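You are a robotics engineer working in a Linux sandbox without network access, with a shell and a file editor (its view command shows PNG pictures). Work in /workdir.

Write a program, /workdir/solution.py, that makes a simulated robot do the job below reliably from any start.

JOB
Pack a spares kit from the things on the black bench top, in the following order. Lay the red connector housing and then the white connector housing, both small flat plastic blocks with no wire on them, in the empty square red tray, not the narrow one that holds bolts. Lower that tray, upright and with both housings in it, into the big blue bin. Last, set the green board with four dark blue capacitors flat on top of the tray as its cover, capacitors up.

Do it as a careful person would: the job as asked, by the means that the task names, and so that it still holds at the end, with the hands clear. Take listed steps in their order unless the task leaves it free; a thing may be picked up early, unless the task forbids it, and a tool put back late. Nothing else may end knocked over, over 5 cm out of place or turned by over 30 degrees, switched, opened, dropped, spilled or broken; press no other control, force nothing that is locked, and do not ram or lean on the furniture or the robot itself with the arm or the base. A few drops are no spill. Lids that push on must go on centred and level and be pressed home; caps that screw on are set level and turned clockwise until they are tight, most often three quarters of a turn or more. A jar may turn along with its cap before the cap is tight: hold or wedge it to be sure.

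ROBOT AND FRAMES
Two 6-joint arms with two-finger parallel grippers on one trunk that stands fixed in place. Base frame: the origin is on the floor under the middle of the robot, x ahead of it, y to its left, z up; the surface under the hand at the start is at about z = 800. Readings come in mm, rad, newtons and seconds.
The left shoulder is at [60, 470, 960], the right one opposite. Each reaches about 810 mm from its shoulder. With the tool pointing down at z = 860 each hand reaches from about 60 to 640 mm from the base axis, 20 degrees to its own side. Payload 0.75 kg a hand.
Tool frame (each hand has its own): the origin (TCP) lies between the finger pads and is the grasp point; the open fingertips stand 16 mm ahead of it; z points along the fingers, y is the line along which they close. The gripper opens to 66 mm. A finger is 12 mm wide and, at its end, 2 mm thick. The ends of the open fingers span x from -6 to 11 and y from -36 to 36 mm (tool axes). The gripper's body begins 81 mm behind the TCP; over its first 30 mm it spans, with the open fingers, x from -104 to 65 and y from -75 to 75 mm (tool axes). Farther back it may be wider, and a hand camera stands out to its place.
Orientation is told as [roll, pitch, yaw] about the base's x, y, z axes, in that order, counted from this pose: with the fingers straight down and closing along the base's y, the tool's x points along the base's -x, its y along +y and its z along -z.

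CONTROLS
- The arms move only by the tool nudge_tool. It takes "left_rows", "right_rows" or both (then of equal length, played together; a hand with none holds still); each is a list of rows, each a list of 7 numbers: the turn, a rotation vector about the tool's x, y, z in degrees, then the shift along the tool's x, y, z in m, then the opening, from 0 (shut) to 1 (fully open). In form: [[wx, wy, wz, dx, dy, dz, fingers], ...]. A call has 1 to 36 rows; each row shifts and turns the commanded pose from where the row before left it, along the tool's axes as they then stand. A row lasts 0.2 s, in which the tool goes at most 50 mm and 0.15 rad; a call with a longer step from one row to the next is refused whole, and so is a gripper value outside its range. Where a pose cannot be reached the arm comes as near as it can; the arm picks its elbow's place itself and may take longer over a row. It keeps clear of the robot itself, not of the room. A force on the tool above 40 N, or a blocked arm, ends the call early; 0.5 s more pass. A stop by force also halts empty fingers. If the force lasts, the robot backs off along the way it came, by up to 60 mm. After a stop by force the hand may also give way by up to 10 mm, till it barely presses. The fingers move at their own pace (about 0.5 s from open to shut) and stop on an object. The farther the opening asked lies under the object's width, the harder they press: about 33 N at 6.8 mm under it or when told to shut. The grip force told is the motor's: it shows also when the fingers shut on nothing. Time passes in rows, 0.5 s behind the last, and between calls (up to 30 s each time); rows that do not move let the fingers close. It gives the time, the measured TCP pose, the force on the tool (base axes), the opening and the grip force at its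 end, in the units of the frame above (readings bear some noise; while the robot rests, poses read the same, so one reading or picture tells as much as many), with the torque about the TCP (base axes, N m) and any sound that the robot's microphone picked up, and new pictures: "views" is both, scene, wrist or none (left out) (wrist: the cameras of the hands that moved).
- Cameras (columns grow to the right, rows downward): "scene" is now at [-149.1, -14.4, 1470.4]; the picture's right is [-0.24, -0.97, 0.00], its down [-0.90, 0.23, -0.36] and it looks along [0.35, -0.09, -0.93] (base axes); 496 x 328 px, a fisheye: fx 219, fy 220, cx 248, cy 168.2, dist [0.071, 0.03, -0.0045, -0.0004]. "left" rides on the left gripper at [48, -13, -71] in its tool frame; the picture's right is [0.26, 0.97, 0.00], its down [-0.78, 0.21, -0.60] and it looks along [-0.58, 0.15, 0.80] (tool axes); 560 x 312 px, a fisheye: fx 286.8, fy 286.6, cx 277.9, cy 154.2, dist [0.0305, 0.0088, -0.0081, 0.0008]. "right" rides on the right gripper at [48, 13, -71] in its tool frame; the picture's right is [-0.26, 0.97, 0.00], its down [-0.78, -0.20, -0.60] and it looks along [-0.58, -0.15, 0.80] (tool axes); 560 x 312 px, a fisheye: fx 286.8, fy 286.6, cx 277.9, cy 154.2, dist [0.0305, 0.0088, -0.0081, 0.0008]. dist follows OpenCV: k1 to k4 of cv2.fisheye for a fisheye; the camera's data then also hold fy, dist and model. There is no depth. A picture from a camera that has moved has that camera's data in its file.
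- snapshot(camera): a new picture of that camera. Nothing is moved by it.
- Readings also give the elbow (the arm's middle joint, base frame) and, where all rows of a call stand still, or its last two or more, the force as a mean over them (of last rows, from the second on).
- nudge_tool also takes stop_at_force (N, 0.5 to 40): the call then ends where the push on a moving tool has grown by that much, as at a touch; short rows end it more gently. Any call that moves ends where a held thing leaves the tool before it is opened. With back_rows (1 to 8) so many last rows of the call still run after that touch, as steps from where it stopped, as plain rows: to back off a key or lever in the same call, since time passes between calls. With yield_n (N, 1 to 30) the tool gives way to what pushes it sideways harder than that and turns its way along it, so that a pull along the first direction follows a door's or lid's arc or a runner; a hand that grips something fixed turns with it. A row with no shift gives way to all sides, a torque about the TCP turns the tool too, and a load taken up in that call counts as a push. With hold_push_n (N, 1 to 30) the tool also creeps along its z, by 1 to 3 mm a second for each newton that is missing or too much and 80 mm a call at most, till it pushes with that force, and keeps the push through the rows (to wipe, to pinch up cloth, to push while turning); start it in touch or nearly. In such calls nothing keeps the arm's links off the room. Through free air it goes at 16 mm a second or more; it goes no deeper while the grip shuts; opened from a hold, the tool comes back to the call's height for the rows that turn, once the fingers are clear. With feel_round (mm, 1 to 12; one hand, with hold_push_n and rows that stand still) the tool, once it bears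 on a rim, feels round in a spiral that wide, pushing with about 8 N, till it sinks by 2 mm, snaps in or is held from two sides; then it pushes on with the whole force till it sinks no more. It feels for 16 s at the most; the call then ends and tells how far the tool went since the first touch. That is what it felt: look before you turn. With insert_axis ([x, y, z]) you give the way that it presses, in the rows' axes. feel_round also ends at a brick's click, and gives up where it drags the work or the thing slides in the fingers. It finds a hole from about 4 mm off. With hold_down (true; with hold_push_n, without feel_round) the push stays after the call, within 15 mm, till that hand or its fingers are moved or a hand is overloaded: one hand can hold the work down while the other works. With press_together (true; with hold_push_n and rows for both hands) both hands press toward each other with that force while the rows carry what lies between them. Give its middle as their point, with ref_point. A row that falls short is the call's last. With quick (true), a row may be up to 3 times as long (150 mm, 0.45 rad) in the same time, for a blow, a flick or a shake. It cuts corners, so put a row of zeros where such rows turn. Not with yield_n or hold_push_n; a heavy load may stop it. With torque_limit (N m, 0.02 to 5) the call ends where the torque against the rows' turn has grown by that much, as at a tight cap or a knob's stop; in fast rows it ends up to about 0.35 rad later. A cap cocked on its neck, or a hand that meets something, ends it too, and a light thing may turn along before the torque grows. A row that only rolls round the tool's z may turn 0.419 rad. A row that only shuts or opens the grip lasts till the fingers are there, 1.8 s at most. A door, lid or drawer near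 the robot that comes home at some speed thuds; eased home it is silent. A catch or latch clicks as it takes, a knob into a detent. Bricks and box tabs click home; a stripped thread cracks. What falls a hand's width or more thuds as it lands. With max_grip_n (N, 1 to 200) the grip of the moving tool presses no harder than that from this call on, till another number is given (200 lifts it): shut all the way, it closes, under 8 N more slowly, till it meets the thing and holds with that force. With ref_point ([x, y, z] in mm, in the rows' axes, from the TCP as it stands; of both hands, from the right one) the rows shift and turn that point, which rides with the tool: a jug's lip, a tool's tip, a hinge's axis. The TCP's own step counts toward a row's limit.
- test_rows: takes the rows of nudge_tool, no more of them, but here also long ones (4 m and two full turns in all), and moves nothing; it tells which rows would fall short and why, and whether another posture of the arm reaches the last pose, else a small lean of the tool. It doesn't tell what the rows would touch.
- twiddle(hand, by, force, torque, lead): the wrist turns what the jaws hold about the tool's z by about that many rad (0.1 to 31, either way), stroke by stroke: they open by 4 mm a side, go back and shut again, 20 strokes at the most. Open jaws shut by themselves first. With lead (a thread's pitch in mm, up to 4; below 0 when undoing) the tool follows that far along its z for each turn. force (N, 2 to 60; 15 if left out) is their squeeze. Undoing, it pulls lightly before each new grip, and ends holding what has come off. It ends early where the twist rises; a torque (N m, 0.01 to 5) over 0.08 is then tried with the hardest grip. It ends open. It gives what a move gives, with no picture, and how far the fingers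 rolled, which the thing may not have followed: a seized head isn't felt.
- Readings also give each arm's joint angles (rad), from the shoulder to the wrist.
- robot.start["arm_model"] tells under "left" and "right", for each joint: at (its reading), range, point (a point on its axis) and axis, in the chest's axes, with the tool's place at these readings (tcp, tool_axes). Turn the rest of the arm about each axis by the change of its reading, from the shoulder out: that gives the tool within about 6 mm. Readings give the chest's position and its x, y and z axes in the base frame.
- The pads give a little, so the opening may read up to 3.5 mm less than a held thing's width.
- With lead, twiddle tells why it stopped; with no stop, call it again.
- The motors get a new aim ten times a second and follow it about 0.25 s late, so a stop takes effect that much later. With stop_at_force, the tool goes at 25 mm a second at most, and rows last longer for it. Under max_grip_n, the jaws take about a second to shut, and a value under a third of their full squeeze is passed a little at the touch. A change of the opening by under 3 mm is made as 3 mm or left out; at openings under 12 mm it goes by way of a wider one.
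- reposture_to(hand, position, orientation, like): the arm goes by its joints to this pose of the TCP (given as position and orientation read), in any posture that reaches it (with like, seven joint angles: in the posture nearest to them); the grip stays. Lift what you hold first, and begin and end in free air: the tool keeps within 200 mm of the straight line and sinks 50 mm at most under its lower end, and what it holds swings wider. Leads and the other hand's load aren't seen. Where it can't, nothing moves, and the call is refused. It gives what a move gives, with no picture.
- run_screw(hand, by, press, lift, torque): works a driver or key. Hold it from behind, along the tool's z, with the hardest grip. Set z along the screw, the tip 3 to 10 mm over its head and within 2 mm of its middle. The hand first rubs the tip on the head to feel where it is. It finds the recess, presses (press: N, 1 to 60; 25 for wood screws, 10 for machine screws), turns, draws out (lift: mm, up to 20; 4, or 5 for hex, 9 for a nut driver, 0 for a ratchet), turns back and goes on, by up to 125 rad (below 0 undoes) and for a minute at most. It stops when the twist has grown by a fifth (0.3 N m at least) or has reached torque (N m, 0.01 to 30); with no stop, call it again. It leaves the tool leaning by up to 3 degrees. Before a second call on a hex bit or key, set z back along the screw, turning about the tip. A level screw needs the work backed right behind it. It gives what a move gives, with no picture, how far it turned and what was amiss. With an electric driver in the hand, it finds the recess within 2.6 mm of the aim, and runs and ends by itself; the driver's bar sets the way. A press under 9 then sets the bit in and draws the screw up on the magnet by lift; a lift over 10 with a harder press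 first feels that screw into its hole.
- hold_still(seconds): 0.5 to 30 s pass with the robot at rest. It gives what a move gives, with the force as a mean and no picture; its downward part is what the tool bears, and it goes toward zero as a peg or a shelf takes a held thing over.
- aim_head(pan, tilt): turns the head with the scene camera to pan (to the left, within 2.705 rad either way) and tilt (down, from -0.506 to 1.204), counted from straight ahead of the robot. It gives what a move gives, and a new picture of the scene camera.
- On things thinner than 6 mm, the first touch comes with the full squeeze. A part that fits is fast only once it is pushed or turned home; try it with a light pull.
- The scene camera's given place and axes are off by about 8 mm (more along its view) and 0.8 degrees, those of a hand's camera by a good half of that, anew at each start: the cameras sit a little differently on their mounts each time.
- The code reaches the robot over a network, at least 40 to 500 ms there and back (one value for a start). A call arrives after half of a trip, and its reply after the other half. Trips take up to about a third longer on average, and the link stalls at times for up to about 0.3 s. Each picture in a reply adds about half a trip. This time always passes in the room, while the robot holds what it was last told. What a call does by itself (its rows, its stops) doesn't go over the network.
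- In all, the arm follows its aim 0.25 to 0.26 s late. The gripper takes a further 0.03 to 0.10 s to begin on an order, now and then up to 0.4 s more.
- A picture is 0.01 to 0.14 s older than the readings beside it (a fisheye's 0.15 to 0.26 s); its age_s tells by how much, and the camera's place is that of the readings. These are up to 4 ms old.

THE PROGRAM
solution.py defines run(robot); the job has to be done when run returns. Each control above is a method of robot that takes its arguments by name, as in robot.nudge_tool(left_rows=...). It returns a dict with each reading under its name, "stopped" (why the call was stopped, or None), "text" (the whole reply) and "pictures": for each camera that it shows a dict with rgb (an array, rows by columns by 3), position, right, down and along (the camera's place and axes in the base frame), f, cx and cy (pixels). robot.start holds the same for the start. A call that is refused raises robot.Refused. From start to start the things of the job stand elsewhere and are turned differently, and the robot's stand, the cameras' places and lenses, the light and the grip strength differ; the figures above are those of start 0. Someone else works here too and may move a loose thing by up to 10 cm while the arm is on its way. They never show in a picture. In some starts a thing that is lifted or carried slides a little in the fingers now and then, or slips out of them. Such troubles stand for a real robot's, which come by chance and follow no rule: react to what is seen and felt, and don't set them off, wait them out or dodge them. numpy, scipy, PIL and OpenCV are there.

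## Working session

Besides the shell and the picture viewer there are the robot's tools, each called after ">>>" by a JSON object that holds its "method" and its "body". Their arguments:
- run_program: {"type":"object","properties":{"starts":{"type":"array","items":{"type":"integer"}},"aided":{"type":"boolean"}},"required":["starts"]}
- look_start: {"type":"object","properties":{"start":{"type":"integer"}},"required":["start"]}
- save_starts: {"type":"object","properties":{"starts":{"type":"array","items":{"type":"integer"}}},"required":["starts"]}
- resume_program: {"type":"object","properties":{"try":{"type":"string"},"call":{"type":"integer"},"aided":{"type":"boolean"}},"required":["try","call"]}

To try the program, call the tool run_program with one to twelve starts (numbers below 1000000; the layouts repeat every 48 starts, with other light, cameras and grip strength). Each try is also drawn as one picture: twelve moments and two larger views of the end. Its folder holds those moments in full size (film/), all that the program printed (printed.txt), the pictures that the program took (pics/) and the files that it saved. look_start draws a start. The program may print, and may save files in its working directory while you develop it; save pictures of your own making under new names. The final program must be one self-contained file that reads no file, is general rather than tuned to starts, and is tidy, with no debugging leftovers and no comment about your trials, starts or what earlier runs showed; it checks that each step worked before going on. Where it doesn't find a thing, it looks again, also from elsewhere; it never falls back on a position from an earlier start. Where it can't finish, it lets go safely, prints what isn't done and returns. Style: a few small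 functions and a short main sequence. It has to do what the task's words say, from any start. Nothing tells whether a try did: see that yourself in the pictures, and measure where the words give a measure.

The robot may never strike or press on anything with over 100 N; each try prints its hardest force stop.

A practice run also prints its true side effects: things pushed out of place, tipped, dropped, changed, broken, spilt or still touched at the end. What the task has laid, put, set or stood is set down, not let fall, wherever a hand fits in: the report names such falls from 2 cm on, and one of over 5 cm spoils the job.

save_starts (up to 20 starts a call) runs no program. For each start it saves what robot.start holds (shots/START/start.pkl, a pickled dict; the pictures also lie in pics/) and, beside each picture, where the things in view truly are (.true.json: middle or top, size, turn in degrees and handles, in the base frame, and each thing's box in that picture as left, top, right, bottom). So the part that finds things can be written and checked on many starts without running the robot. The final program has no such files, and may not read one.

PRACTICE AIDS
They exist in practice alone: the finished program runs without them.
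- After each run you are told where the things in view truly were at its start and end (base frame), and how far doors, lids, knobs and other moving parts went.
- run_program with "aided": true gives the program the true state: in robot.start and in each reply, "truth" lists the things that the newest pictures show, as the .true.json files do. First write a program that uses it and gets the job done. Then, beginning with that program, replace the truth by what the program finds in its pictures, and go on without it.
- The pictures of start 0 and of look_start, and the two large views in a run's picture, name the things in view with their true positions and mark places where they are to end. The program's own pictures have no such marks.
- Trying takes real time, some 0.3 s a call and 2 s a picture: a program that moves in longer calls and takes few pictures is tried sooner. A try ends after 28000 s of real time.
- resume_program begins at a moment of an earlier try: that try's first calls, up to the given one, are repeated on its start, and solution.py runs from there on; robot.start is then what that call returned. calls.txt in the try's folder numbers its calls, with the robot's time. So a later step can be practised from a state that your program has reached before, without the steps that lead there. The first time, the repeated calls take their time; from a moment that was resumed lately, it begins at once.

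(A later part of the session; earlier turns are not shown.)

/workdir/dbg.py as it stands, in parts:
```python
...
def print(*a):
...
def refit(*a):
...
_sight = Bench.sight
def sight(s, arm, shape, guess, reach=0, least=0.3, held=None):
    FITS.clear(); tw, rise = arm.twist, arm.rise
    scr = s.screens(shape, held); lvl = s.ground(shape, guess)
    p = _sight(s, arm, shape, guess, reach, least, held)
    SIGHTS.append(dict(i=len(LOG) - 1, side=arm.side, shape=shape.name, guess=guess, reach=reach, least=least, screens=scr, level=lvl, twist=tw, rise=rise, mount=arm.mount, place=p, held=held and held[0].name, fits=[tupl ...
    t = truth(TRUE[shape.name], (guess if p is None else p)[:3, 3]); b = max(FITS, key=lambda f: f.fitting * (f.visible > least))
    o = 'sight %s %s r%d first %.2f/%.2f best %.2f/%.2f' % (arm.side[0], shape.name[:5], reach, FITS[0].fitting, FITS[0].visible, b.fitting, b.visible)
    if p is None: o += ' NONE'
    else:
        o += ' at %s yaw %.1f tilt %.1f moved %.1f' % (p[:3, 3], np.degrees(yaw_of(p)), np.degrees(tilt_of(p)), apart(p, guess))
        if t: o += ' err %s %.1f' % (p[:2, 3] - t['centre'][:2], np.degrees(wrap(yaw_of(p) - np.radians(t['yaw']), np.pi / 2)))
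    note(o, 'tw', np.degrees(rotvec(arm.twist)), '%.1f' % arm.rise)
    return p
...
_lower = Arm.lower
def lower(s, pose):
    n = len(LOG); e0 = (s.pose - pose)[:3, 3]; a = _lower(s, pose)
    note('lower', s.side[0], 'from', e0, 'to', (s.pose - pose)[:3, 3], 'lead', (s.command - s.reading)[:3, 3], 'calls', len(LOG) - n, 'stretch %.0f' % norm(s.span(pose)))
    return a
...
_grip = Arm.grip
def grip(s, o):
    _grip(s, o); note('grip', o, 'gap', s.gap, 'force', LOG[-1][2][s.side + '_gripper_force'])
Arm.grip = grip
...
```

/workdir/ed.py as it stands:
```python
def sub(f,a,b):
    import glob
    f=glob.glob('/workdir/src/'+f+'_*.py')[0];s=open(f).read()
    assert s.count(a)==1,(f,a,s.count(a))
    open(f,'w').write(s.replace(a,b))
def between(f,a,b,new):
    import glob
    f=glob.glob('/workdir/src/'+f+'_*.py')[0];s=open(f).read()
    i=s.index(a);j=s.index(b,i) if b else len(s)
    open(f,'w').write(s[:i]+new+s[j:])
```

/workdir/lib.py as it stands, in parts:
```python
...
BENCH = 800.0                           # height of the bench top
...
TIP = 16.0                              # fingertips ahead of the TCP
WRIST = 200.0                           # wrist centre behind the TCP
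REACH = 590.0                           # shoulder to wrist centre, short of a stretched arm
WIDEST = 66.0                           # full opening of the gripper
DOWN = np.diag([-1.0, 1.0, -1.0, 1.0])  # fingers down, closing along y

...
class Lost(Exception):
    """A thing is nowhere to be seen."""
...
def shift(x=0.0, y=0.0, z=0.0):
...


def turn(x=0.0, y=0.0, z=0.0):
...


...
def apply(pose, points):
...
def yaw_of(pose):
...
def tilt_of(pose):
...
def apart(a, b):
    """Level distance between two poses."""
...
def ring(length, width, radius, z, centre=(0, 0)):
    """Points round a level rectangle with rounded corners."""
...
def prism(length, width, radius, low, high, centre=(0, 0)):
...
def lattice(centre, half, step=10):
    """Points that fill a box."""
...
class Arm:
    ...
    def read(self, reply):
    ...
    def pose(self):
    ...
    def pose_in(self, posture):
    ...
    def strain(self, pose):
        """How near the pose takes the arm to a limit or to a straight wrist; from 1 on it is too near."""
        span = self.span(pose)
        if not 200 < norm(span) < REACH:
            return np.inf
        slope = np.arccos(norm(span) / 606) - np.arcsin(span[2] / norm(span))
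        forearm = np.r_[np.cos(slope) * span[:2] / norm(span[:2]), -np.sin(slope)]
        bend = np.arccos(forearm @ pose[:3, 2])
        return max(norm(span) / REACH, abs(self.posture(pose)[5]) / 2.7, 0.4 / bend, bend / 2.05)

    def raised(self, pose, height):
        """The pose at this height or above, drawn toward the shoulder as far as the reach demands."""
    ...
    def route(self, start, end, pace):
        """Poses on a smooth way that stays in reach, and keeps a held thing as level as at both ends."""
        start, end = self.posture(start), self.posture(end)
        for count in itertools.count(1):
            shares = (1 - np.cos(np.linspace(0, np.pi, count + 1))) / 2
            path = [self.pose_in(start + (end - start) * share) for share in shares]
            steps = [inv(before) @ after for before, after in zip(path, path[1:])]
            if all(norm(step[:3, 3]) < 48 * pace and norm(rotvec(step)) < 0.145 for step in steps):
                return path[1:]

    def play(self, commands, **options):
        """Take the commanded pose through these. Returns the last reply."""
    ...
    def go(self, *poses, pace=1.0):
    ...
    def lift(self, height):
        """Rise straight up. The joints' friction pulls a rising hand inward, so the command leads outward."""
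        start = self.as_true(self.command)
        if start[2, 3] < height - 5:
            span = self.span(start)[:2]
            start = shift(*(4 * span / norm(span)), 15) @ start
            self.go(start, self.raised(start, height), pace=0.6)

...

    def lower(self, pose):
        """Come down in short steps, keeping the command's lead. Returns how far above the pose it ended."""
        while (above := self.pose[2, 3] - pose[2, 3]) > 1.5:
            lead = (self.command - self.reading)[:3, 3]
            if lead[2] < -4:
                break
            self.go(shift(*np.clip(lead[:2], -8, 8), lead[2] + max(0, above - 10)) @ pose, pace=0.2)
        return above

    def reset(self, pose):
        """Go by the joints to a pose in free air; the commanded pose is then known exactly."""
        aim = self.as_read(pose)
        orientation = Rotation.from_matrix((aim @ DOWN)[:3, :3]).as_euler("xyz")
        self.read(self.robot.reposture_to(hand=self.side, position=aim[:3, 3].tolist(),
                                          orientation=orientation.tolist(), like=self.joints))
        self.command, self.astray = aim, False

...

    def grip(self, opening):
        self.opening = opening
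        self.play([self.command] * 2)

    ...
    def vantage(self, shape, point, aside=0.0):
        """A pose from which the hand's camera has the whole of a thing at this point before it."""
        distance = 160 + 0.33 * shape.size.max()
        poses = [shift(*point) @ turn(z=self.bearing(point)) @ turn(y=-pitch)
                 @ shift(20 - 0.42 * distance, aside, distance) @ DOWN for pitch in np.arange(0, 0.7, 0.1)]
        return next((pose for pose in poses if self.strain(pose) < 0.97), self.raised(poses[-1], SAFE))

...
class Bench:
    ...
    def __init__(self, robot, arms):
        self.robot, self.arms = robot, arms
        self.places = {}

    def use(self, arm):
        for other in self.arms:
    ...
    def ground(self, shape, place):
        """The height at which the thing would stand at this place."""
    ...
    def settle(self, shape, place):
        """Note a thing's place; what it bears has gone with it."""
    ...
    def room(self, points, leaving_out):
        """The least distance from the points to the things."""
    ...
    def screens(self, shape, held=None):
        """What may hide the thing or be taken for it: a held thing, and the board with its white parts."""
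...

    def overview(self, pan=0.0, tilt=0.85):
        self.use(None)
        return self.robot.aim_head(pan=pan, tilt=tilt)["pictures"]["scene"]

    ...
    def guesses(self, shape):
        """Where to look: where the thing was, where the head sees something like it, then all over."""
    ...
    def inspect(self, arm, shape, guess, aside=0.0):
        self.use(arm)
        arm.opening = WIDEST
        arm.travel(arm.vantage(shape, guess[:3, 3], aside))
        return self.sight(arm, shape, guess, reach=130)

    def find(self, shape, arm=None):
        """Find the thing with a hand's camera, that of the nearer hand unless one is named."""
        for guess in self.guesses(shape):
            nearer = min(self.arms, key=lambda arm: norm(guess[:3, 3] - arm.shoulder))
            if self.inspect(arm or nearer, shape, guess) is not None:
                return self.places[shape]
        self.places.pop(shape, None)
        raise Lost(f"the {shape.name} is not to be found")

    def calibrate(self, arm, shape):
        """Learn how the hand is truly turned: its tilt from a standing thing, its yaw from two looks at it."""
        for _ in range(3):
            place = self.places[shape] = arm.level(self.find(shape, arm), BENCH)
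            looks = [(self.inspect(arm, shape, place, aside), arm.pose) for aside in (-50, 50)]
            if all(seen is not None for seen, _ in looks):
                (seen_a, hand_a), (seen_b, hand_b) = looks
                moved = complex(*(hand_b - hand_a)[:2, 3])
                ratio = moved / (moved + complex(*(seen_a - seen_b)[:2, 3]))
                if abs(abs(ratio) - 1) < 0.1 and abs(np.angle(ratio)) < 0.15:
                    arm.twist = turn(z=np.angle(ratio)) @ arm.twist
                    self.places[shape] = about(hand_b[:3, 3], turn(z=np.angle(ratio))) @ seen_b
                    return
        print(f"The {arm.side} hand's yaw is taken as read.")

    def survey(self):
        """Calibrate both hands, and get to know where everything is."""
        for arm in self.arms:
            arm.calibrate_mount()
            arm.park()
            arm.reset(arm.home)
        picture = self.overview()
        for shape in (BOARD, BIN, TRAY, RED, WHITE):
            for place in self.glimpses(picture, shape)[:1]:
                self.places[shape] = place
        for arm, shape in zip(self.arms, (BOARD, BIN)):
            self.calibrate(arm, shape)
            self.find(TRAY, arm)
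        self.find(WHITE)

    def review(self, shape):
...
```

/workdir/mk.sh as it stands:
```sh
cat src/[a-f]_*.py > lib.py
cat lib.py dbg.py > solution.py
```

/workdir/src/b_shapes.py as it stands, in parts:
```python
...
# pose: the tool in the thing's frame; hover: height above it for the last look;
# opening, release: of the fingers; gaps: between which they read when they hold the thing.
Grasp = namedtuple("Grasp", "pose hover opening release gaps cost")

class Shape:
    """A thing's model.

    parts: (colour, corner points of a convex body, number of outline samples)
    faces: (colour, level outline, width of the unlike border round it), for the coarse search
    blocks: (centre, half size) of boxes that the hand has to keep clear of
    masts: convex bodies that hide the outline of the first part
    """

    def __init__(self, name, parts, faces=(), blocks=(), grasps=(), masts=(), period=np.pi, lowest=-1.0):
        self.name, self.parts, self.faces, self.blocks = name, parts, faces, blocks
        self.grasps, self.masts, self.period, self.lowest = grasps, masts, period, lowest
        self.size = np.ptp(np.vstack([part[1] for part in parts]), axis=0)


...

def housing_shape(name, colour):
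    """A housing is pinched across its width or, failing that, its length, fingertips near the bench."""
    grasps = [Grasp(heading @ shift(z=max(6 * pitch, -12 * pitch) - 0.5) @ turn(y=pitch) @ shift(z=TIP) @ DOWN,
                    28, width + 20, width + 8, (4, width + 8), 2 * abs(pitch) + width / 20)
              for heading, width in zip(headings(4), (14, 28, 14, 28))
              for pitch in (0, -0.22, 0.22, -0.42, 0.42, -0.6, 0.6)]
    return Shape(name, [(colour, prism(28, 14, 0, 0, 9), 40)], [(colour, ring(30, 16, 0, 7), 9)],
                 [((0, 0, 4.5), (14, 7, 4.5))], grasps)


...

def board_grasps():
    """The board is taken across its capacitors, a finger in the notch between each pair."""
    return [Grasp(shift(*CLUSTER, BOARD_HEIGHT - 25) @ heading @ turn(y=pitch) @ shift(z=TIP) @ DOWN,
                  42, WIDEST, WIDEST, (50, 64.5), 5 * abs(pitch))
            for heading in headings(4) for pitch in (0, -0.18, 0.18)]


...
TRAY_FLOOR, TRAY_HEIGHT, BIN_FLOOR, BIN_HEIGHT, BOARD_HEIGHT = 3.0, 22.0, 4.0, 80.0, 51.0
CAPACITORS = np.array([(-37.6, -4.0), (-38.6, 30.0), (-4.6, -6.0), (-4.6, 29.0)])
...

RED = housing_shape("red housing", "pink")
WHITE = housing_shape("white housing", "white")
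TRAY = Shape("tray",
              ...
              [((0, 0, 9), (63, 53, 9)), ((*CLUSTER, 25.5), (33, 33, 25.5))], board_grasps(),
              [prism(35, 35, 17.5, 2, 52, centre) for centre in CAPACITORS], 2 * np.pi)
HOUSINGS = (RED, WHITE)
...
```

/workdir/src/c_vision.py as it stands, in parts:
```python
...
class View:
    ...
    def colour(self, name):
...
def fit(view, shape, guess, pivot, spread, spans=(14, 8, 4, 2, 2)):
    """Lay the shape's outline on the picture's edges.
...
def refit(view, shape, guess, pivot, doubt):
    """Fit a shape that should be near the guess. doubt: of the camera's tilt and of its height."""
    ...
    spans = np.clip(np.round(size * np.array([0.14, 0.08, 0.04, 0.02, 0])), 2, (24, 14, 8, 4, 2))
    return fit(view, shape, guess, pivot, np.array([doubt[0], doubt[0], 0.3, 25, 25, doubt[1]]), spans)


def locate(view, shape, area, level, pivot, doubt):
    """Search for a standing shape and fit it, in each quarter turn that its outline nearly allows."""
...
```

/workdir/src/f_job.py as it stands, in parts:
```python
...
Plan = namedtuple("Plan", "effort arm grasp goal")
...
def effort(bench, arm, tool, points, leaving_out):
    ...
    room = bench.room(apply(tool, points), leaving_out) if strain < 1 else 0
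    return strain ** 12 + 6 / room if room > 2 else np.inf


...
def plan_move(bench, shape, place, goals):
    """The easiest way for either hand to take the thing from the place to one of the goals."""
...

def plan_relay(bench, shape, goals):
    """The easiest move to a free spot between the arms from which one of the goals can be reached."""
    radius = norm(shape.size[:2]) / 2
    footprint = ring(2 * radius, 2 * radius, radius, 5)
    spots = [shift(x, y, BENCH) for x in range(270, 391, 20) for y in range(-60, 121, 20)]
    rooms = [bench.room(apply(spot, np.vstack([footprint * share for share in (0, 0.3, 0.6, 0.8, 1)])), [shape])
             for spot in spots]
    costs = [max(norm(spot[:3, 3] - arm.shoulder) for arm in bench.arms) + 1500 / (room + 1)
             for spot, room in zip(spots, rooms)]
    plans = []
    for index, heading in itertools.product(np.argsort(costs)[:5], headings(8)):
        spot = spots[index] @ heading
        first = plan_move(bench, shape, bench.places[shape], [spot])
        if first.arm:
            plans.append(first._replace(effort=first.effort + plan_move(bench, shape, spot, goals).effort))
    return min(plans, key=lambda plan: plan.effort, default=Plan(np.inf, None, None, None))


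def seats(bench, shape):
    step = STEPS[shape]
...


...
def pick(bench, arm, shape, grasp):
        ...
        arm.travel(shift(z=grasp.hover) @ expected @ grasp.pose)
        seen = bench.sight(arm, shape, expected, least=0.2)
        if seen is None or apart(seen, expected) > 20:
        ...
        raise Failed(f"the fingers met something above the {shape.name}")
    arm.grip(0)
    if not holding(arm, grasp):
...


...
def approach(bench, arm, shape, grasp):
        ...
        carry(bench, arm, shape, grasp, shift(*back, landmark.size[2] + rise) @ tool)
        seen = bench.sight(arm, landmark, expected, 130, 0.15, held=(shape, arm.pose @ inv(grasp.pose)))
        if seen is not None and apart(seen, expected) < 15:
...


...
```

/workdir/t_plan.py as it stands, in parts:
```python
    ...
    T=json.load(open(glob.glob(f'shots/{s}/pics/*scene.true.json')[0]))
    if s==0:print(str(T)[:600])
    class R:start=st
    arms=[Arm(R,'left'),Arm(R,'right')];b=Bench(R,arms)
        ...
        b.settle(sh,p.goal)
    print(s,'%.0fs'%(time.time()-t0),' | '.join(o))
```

```bash
cd /workdir && python3 - <<'E'
from ed import *
sub('a','REACH = 590.0                           # shoulder to wrist centre, short of a stretched arm','REACH = 580.0                           # shoulder to wrist centre; farther out, friction reads as force')
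# shapes
sub('b','''# opening, release: of the fingers; gaps: between which they read when they hold the thing.
Grasp = namedtuple("Grasp", "pose hover opening release gaps cost")''','''# opening, release: of the fingers; gaps: between which they read when they hold the thing.
Grasp = namedtuple("Grasp", "pose hover opening release gaps force cost")''')
sub('b','''    masts: convex bodies that hide the outline of the first part
    """

    def __init__(self, name, parts, faces=(), blocks=(), grasps=(), masts=(), period=np.pi, lowest=-1.0):
        self.name, self.parts, self.faces, self.blocks = name, parts, faces, blocks
        self.grasps, self.masts, self.period, self.lowest = grasps, masts, period, lowest
''','''    masts: convex bodies that hide the outline of the first part
    toppled: the shapes that it has when it lies another way up
    """

    def __init__(self, name, parts, faces=(), blocks=(), grasps=(), masts=(), toppled=(), period=np.pi, lowest=-1):
        self.name, self.parts, self.faces, self.blocks, self.grasps = name, parts, faces, blocks, grasps
        self.masts, self.toppled, self.period, self.lowest = masts, toppled, period, lowest
''')
between('b','def housing_shape','def board_grasps','''def housing_shape(name, colour, shown):
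    """A housing is pinched across its width or, failing that, its length, fingertips near the bench.

    shown: how far down from the top its sides have its colour.
    """
    grasps = [Grasp(heading @ shift(z=max(6 * pitch, -12 * pitch) - 0.5) @ turn(y=pitch) @ shift(z=TIP) @ DOWN,
                    28, width + 20, width + 8, (4, width + 8), FIRM, 2 * abs(pitch) + width / 20)
              for heading, width in zip(headings(4), (14, 28, 14, 28))
              for pitch in (0, -0.22, 0.22, -0.42, 0.42, -0.6, 0.6)]
    flat, on_side = ([(colour, prism(28, width, 0, (1 - shown) * height, height), 40)]
                     for width, height in ((14, 9), (9, 14)))
    return Shape(name, flat, [(colour, ring(30, 16, 0, 7), 9)], [((0, 0, 4.5), (14, 7, 4.5))], grasps,
                 toppled=[Shape(name, on_side)])


def tray_grasps():
    """The tray is pinched deep in the middle of a wall, the fingers leaning as the wall does.

    The grip is gentle: a hard one would jerk a sagging tray level and flick the housings out.
    """
    return [Grasp(heading @ shift(0, -wall, TRAY_HEIGHT) @ turn(x=0.37) @ shift(z=9 * abs(pitch) - 15.5)
                  @ turn(y=pitch) @ shift(z=TIP) @ side @ DOWN, 38, 26, 24, (0.5, 7), GENTLE, 3 * abs(pitch))
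            for heading, wall in zip(headings(4), (49.5, 52, 49.5, 52))
            for side in headings(2) for pitch in (0, -0.2, 0.2, -0.4, 0.4)]


''')
sub('b','(50, 64.5), 5 * abs(pitch))','(50, 64.5), FIRM, 5 * abs(pitch))')
sub('b','housing_shape("red housing", "pink")','housing_shape("red housing", "pink", 1)')
sub('b','housing_shape("white housing", "white")','housing_shape("white housing", "white", 0)')
sub('b','for centre in CAPACITORS], 2 * np.pi)','for centre in CAPACITORS], period=2 * np.pi)')
sub('a','DOWN = np','FIRM, GENTLE = 200, 12                  # limits of the grip force, in N\nDOWN = np')
# vision
sub('c','''    return fit(view, shape, guess, pivot, np.array([doubt[0], doubt[0], 0.3, 25, 25, doubt[1]]), spans)
''','''    spread = np.array([doubt[0], doubt[0], 0.3, 25, 25, doubt[1]])
    return max((fit(view, form, guess, pivot, spread, spans) for form in (shape, *shape.toppled)),
               key=lambda tried: tried.fitting)
''')
# arm
sub('d','if not 200 < norm(span) < REACH:','if not 200 < norm(span) < REACH - 8:')
sub('d','return max(norm(span) / REACH, ','return max(norm(span) / (REACH - 8), ')
sub('d','path = [self.pose_in(start + (end - start) * share) for share in shares]','path = [self.raised(self.pose_in(start + (end - start) * share), 0) for share in shares]')
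sub('d','self.go(start, self.raised(start, height), pace=0.6)','self.go(start, shift(z=max(0, height - start[2, 3])) @ start, pace=0.6)')
between('d','    def lower(','    def reset(','''    def lower(self, pose):
        """Come down in short steps, until there or until the hand bears on something.

        The command keeps its lead over the hand. Returns how far above the pose the hand ended.
        """
        sideways = np.clip((self.command - self.reading)[:2, 3], -8, 8)
        while (above := self.pose[2, 3] - pose[2, 3]) > 1.5:
            lead = (self.command - self.reading)[:3, 3]
            if lead[2] < -4:
                break
            if above > 5:
                sideways = np.clip(lead[:2], -8, 8)
            self.go(shift(*sideways, lead[2] + max(0, above - 10)) @ pose, pace=0.2)
        return above

''')
sub('d','''    def grip(self, opening):
        self.opening = opening
        self.play([self.command] * 2)''','''    def grip(self, opening, force=FIRM):
        self.opening = opening
        self.play([self.command] * 2, max_grip_n=force)''')
sub('d','self.strain(pose) < 0.97','self.strain(pose) < 0.99')
# bench
sub('e','        self.places = {}\n','        self.places = {}\n        self.front = None\n')
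between('e','    def sight(','    def overview(','''    def sight(self, arm, shape, guess, whole=False, held=None):
        """Look for the thing at or near the guess, from where the hand is. Notes and returns its place, or None.

        whole: the hand stands back to see all of it, so that a large thing also tells how the hand leans.
        """
        view, pivot = arm.view(self.screens(shape, held)), arm.pose[:3, 3]
        gauge, least = whole and shape not in HOUSINGS, 0.3 if whole else 0.15
        doubt = (0.04, 4) if gauge else (0.005, 1.5) if shape in HOUSINGS else (0.01, 2)
        level = self.ground(shape, guess)
        seen = refit(view, shape, shift(*guess[:2, 3], level) @ turn(z=yaw_of(guess)), pivot, doubt)
        if seen.fitting < 0.85 or seen.visible < least:
            found = locate(view, shape, [(middle - 130, middle + 130) for middle in guess[:2, 3]], level, pivot, doubt)
            seen = max(seen, found, key=lambda tried: tried.fitting * (tried.visible > least))
        if seen.fitting < (0.75 if gauge else 0.6) or seen.visible < least:
            return None
        place = seen.pose
        if gauge and seen.visible > 0.45 and tilt_of(place) < 0.06:
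            place = arm.level(place, self.ground(shape, place))
        self.settle(shape, place)
        return place

''')
sub('e','return self.sight(arm, shape, guess, reach=130)','return self.sight(arm, shape, guess, whole=True)')
between('e','    def find(','    def calibrate(','''    def find(self, shape, arm=None):
        """Find the thing in the middle of a hand camera's view, that of the nearer hand unless one is named."""
        for guess in self.guesses(shape):
            for _ in range(3):
                nearer = min(self.arms, key=lambda arm: norm(guess[:3, 3] - arm.shoulder))
                seen = self.inspect(arm or nearer, shape, guess)
                if seen is None:
                    break
                if apart(seen, guess) < 40:
                    return seen
                guess = seen
        self.places.pop(shape, None)
        raise Lost(f"the {shape.name} is not to be found")

''')
sub('e','''        self.find(WHITE)
''','''        for shape in HOUSINGS:
            self.find(shape)
        self.front = min(apply(place, shape.foot)[:, 0].min() for shape, place in self.places.items())
''')
sub('b','''        self.size = np.ptp(np.vstack([part[1] for part in parts]), axis=0)
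''','''        body = np.vstack([part[1] for part in parts])
        self.size, self.foot = np.ptp(body, axis=0), body[body[:, 2] == body[:, 2].min()]
''')
# job
sub('f','strain ** 12 + 6 / room','3 * strain ** 16 + 6 / room')
between('f','def plan_relay','def seats','''def plan_relay(bench, shape, goals):
    """The easiest move to a free spot between the arms from which one of the goals can be reached."""
    body = np.vstack([lattice(*block, step=20) for block in shape.blocks])
    options = []
    for x, y, heading in itertools.product(range(20, 180, 20), range(-60, 141, 20), headings(8)):
        spot = shift(bench.front + x - apply(heading, shape.foot)[:, 0].min(), y, BENCH) @ heading
        way = max(norm((spot @ shape.grasps[0].pose)[:3, 3] - arm.shoulder) for arm in bench.arms)
        options.append((way + 2000 / (bench.room(apply(spot, body), [shape]) + 1), spot))
    plans = []
    for _, spot in sorted(options, key=lambda option: option[0])[:30]:
        first = plan_move(bench, shape, bench.places[shape], [spot])
        if first.arm:
            plans.append(first._replace(effort=first.effort + plan_move(bench, shape, spot, goals).effort))
    return min(plans, key=lambda plan: plan.effort, default=Plan(np.inf, None, None, None))


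''')
sub('f','bench.sight(arm, shape, expected, least=0.2)','bench.sight(arm, shape, expected)')
sub('f','expected, 130, 0.15, held=','expected, held=')
sub('f','arm.grip(0)','arm.grip(0, grasp.force)')
s=open('dbg.py').read()
s=s.replace("def sight(s, arm, shape, guess, reach=0, least=0.3, held=None):","def sight(s, arm, shape, guess, whole=False, held=None):\n    reach, least = (130, 0.3) if whole else (0, 0.15)").replace("_sight(s, arm, shape, guess, reach, least, held)","_sight(s, arm, shape, guess, whole, held)").replace("def grip(s, o):\n    _grip(s, o);","def grip(s, o, *f):\n    _grip(s, o, *f);")
open('dbg.py','w').write(s)
s=open('t_plan.py').read()
s=s.replace("    o=[];t0","    b.front=min(apply(p,q.foot)[:,0].min() for q,p in b.places.items())\n    o=['f%d'%b.front];t0").replace("    if s==0:print(str(T)[:600])\n","")
open('t_plan.py','w').write(s)
E
sed -i 's/range(20, 180, 20), range(-60, 141, 20)/range(0, 141, 20), range(-60, 141, 20)/' src/f_job.py; sh mk.sh; (python3 t_plan.py 0 16 > /tmp/a.txt &  python3 t_plan.py 16 32 > /tmp/b.txt; wait); cat /tmp/a.txt /tmp/b.txt
```

```text
0 14s f267 | re~:l 5.2 l13 o34 s372/512[274. -40.] | re:r 3.2 l24 o34 s405/530 | wh:r 4.7 l24 o48 s445/534 | tr:r 1.7 l21 o26 s519/441 | bo~:l 2.7 l10 o66 s457/522[320.   0.] | bo:r 0.9 l0 o66 s519/354
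1 8s f238 | re:l 3.6 l34 o34 s532/476 | wh:l 2.8 l13 o34 s432/511 | tr~:l 1.8 l21 o26 s512/450[292. -40.] | tr:r 1.0 l21 o26 s471/417 | bo~:l 2.0 l0 o66 s330/526[292.  20.] | bo:r 1.0 l0 o66 s523/305
2 6s f204 | re:l 2.7 l24 o34 s375/492 | wh:l 2.9 l13 o34 s394/500 | tr:r 3.6 l24 o26 s549/473 | bo~:l 1.5 l0 o66 s356/512[257.  20.] | bo:r 0.8 l0 o66 s510/351
3 2s f243 | re:l 3.1 l13 o34 s425/539 | wh:l 3.6 l24 o34 s405/531 | tr:r 1.8 l21 o26 s517/499 | bo~:l 2.0 l0 o66 s283/528[296.  20.] | bo:r 1.1 l0 o66 s526/400
4 3s f217 | re:r 3.6 l24 o48 s497/496 | wh:l 4.5 l13 o34 s397/557 | tr:r 1.5 l21 o26 s449/417 | bo~:l 1.8 l0 o66 s475/518[271.  20.] | bo:r 0.9 l0 o66 s515/308
5 3s f304 | re:l 3.2 l24 o34 s503/520 | wh:l 3.7 l13 o34 s454/533 | tr:r 3.4 l24 o26 s533/475 | bo~:l 3.7 l0 o66 s438/539[357.  40.] | bo:r 2.4 l10 o66 s538/421
6 2s f243 | re:r 3.6 l34 o34 s515/484 | wh:r 3.7 l13 o48 s410/525 | tr:r 1.6 l21 o26 s464/332 | bo~:l 2.1 l0 o66 s413/528[296.  20.] | bo:r 1.1 l0 o66 s525/371
7 3s f233 | re:r 3.2 l24 o34 s400/502 | wh:r 3.2 l13 o34 s447/513 | tr:r 1.7 l21 o26 s510/426 | bo~:l 2.5 l10 o66 s491/512[296. -40.] | bo:r 0.7 l0 o66 s498/296
8 7s f183 | re:l 2.6 l13 o34 s458/506 | wh:l 5.5 l24 o34 s558/451 | tr~:l 1.4 l21 o26 s417/435[237. -40.] | tr:r 1.7 l21 o26 s356/416 | bo~:l 1.3 l0 o66 s377/505[236.  20.] | bo:r 0.7 l0 o66 s503/320
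9 2s f295 | re:l 3.8 l34 o34 s467/542 | wh:r 4.9 l24 o48 s458/539 | tr:r 2.3 l21 o26 s524/415 | bo~:l 3.6 l0 o66 s414/535[349.  40.] | bo:r 2.4 l10 o66 s533/466
10 3s f203 | re:l 2.7 l24 o34 s475/504 | wh:l 5.2 l13 o48 s553/516 | tr:r 1.9 l21 o26 s516/431 | bo~:l 1.5 l0 o66 s322/512[257.  20.] | bo:r 0.9 l0 o66 s510/452
11 7s f235 | re:l 2.8 l13 o34 s428/495 | wh:l 2.9 l24 o34 s366/488 | tr~:l 2.7 l21 o26 s519/379[276.  40.] | tr:r 2.7 l24 o26 s428/496 | bo~:l 2.4 l0 o66 s336/507[289.  40.] | bo:r 1.7 l0 o66 s540/424
12 2s f234 | re:l 3.4 l24 o34 s496/523 | wh:r 5.6 l24 o34 s488/560 | tr:r 3.3 l24 o26 s553/389 | bo~:l 1.9 l0 o66 s364/530[298. -20.] | bo:r 0.9 l0 o66 s516/340
13 2s f253 | re:r 4.4 l13 o48 s450/540 | wh:r 5.1 l24 o34 s463/513 | tr:r 1.6 l21 o26 s514/395 | bo~:l 2.8 l0 o66 s516/532[307.  20.] | bo:r 1.2 l0 o66 s530/323
14 3s f245 | re:l 2.5 l13 o34 s462/489 | wh:l 3.1 l24 o34 s466/481 | tr:r 4.7 l24 o26 s551/378 | bo~:l 2.8 l0 o66 s431/493[298.  60.] | bo:r 2.3 l10 o66 s527/468
15 2s f227 | re:r 4.0 l24 o48 s499/496 | wh:r 2.7 l13 o34 s402/504 | tr:r 2.3 l24 o26 s515/319 | bo~:l 1.8 l0 o66 s405/521[281.  20.] | bo:r 1.0 l0 o66 s519/286
16 3s f181 | re:l 3.9 l13 o34 s418/552 | wh:r 3.6 l13 o34 s511/530 | tr:r 1.2 l21 o26 s471/391 | bo~:l 1.2 l0 o66 s312/504[234.  20.] | bo:r 0.7 l0 o66 s502/366
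17 2s f308 | re:l 4.2 l34 o48 s466/520 | wh:l 4.9 l24 o34 s490/548 | tr:r 4.1 l24 o26 s564/481 | bo~:l 3.8 l0 o66 s400/542[362.  40.] | bo:r 2.4 l10 o66 s540/399
18 2s f197 | re:l 3.6 l34 o34 s418/515 | wh:r 5.6 l24 o34 s491/555 | tr:r 3.5 l21 o26 s555/407 | bo~:l 1.9 l0 o66 s422/510[250.  20.] | bo:r 1.1 l0 o66 s507/494
19 4s f204 | re:l 2.4 l24 o34 s408/491 | wh:l 3.7 l24 o34 s470/475 | tr:r 2.1 l21 o26 s512/455 | bo~:l 1.5 l0 o66 s372/513[257.  20.] | bo:r 0.8 l0 o66 s510/368
20 4s f201 | re:r 3.0 l24 o34 s521/471 | wh:r 2.3 l0 o34 s453/503 | tr:r 4.2 l24 o26 s407/428 | bo~:l 1.4 l0 o66 s330/512[255.  20.] | bo:r 0.8 l0 o66 s509/332
21 6s f258 | re:l 2.6 l24 o34 s319/502 | wh:l 6.0 l34 o34 s543/466 | tr:r 4.5 l24 o26 s563/395 | bo~:l 2.4 l0 o66 s359/534[311.  20.] | bo:r 1.3 l0 o66 s532/318
22 8s f201 | re:l 2.4 l13 o34 s395/493 | wh:l 3.1 l24 o34 s461/487 | tr:r 5.4 l24 o26 s542/410 | bo~:l 1.5 l0 o66 s415/512[255.  20.] | bo:r 0.8 l0 o66 s509/274
23 7s f248 | re:l 4.5 l34 o48 s434/530 | wh:r 3.7 l34 o34 s471/517 | tr:r 2.5 l21 o26 s538/351 | bo~:l 2.2 l0 o66 s314/530[301.  20.] | bo:r 1.2 l0 o66 s527/435
24 8s f243 | re:l 2.8 l24 o34 s499/501 | wh:l 3.4 l13 o48 s441/510 | tr:r 3.3 l21 o26 s562/385 | bo~:l 2.3 l0 o66 s440/528[297.  20.] | bo:r 1.3 l0 o66 s526/487
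25 7s f234 | re:l 5.3 l34 o34 s425/561 | wh:r 4.0 l13 o48 s441/539 | tr:r 1.8 l21 o26 s505/422 | bo~:l 1.9 l0 o66 s374/524[288.  20.] | bo:r 1.0 l0 o66 s522/303
26 5s f225 | re:l 2.1 l0 o34 s447/525 | wh:l 3.3 l24 o34 s498/476 | tr:r 3.9 l21 o26 s568/382 | bo~:l 2.0 l0 o66 s368/521[279.  20.] | bo:r 1.2 l0 o66 s518/498
27 5s f235 | re:l 5.3 l34 o48 s513/544 | wh:r 4.9 l34 o34 s451/556 | tr:r 3.2 l24 o26 s547/393 | bo~:l 2.3 l0 o66 s394/507[288.  40.] | bo:r 1.8 l10 o66 s505/465
28 9s f198 | re:r 1.8 l0 o34 s475/478 | wh:r 2.3 l0 o34 s394/509 | tr:r 1.0 l21 o26 s453/260 | bo~:l 2.2 l10 o66 s503/499[261. -40.] | bo:r 0.5 l0 o66 s484/330
29 4s f191 | re:r 3.0 l34 o34 s506/431 | wh:r 2.7 l0 o48 s494/494 | tr:r 1.6 l21 o26 s416/413 | bo~:l 1.3 l0 o66 s407/508[244.  20.] | bo:r 0.8 l0 o66 s505/353
30 2s f250 | re:r 5.0 l34 o48 s413/546 | wh:r 4.4 l24 o34 s438/547 | tr:r 5.7 l24 o26 s543/438 | bo~:l 2.7 l0 o66 s448/513[304.  40.] | bo:r 1.9 l10 o66 s511/478
31 3s f258 | re:l 3.9 l13 o34 s439/545 | wh:r 3.8 l13 o48 s430/527 | tr:r 1.7 l21 o26 s471/344 | bo~:l 2.5 l0 o66 s313/534[311.  20.] | bo:r 1.3 l0 o66 s532/447
```

```bash
cd /workdir && python3 - <<'E'
from ed import *
sub('e','self.front = min(apply(place, shape.foot)[:, 0].min() for shape, place in self.places.items())','self.front = min(place[0, 3] - shape.size[1] / 3 for shape, place in self.places.items())')
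sub('e','        self.front = None\n','        self.front = None  # the bench reaches at least to this x, since things were found standing there\n')
sub('b','''        body = np.vstack([part[1] for part in parts])
        self.size, self.foot = np.ptp(body, axis=0), body[body[:, 2] == body[:, 2].min()]
''','''        self.size = np.ptp(np.vstack([part[1] for part in parts]), axis=0)
''')
between('f','def plan_relay','def seats','''def plan_relay(bench, shape, goals):
    """The easiest move to a free spot between the arms from which one of the goals can be reached."""
    body = np.vstack([lattice(*block, step=20) for block in shape.blocks])
    spots = []
    for x, y, heading in itertools.product(range(20, 161, 20), range(-60, 141, 20), headings(8)):
        spot = shift(bench.front + x, y, BENCH) @ heading
        points = apply(spot, body)
        room = min(bench.room(points, [shape]), points[:, 0].min() - bench.front + 30)
        way = max(norm((spot @ shape.grasps[0].pose)[:3, 3] - arm.shoulder) for arm in bench.arms)
        if room > 12:
            spots.append((way + 1500 / room, 50 / room, spot))
    plans = []
    for _, cost, spot in sorted(spots, key=lambda option: option[0])[:30]:
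        first = plan_move(bench, shape, bench.places[shape], [spot])
        if first.arm:
            plans.append(first._replace(effort=cost + first.effort + plan_move(bench, shape, spot, goals).effort))
    return min(plans, key=lambda plan: plan.effort, default=Plan(np.inf, None, None, None))


''')
s=open('t_plan.py').read()
s=s.replace("apply(p,q.foot)[:,0].min()","p[0,3]-q.size[1]/3").replace("print(s,'%.0fs'%(time.time()-t0),' | '.join(o))","print(s,'%.0fs'%(time.time()-t0),' | '.join(x for x in o if '~' in x or x[:2] in('bo','NO') or x[0]=='f'))")
open('t_plan.py','w').write(s)
E
sh mk.sh; (python3 t_plan.py 0 16 > /tmp/a.txt &  python3 t_plan.py 16 32 > /tmp/b.txt; wait); cat /tmp/a.txt /tmp/b.txt | cut -c1-130
```

```text
0 11s f278 | re~:l 6.2 l13 o34 s372/516[378.  20.] | bo~:l 4.5 l10 o66 s457/530[338.   0.] | bo:r 1.1 l0 o66 s528/354
1 7s f270 | tr~:l 2.9 l21 o26 s512/491[390. -40.] | bo~:l 4.2 l0 o66 s330/526[330.  40.] | bo:r 2.0 l10 o66 s524/286
2 4s f212 | bo~:l 2.9 l0 o66 s356/526[292.  20.] | bo:r 1.1 l0 o66 s524/351
3 2s f278 | bo~:l 4.4 l0 o66 s283/530[339.  40.] | bo:r 2.0 l10 o66 s528/398
4 3s f247 | bo~:l 3.8 l10 o66 s458/509[328. -20.] | bo:r 1.2 l0 o66 s530/351
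5 2s f313 | bo~:l 5.5 l10 o66 s401/532[373.  20.] | bo:r 2.2 l10 o66 s530/421
6 2s f289 | bo~:l 4.8 l0 o66 s413/536[350.  40.] | bo:r 2.2 l10 o66 s534/361
7 3s f285 | bo~:l 5.0 l10 o66 s491/528[366. -20.] | bo:r 1.8 l10 o66 s516/335
8 7s f213 | tr~:l 2.2 l21 o26 s417/466[314. -40.] | bo~:l 2.9 l0 o66 s377/527[294.  20.] | bo:r 1.1 l0 o66 s524/320
9 2s f304 | bo~:l 5.5 l0 o66 s414/544[364.  40.] | bo:r 2.6 l10 o66 s541/466
10 3s f214 | bo~:l 3.0 l0 o66 s322/527[294.  20.] | bo:r 1.2 l0 o66 s524/452
11 8s f243 | tr~:l 4.4 l21 o26 s519/407[323.  40.] | bo~:l 4.2 l0 o66 s336/505[323.  60.] | bo:r 2.7 l10 o66 s538/466
12 2s f277 | bo~:l 4.4 l0 o66 s364/529[338.  40.] | bo:r 2.1 l10 o66 s528/277
13 2s f263 | bo~:l 4.5 l10 o66 s502/517[344. -20.] | bo:r 1.4 l0 o66 s537/323
14 3s f256 | bo~:l 4.6 l0 o66 s431/502[316.  60.] | bo:r 2.7 l10 o66 s535/468
15 2s f259 | bo~:l 4.0 l0 o66 s405/532[340.   0.] | bo:r 1.9 l10 o66 s519/287
16 4s f207 | bo~:l 2.8 l0 o66 s312/524[287.  20.] | bo:r 1.0 l0 o66 s522/366
17 3s f341 | bo~:l 6.6 l10 o66 s428/549[402.  20.] | bo:r 2.6 l10 o66 s547/399
18 2s f225 | bo~:l 3.7 l0 o66 s422/497[305.  60.] | bo:r 2.3 l10 o66 s530/467
19 3s f244 | bo~:l 3.9 l0 o66 s372/514[304.  40.] | bo:r 1.8 l10 o66 s512/287
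20 5s f210 | bo~:l 2.8 l0 o66 s330/525[290.  20.] | bo:r 1.1 l0 o66 s523/332
21 6s f286 | bo~:l 4.7 l0 o66 s359/534[346.  40.] | bo:r 2.2 l10 o66 s532/295
22 4s f255 | bo~:l 3.9 l0 o66 s415/536[316.  20.] | bo:r 1.3 l0 o66 s534/274
23 3s f253 | bo~:l 3.9 l0 o66 s314/527[333.  40.] | bo:r 2.1 l10 o66 s526/403
24 3s f253 | bo~:l 4.0 l0 o66 s440/527[333.  40.] | bo:r 2.1 l10 o66 s526/476
25 3s f278 | bo~:l 4.5 l0 o66 s374/530[339.  40.] | bo:r 2.1 l10 o66 s528/269
26 3s f235 | bo~:l 3.7 l0 o66 s368/527[295.  20.] | bo:r 1.4 l0 o66 s525/498
27 2s f266 | bo~:l 4.3 l0 o66 s394/524[327.  40.] | bo:r 2.1 l10 o66 s522/465
28 4s f206 | bo~:l 3.4 l10 o66 s503/499[306. -20.] | bo:r 0.9 l0 o66 s520/330
29 3s f220 | bo~:l 3.1 l0 o66 s407/530[301.  20.] | bo:r 1.2 l0 o66 s527/353
30 3s f260 | bo~:l 4.3 l0 o66 s448/531[340.  40.] | bo:r 2.3 l10 o66 s529/478
31 3s f295 | bo~:l 5.0 l0 o66 s313/539[356.  40.] | bo:r 2.4 l10 o66 s537/414
```

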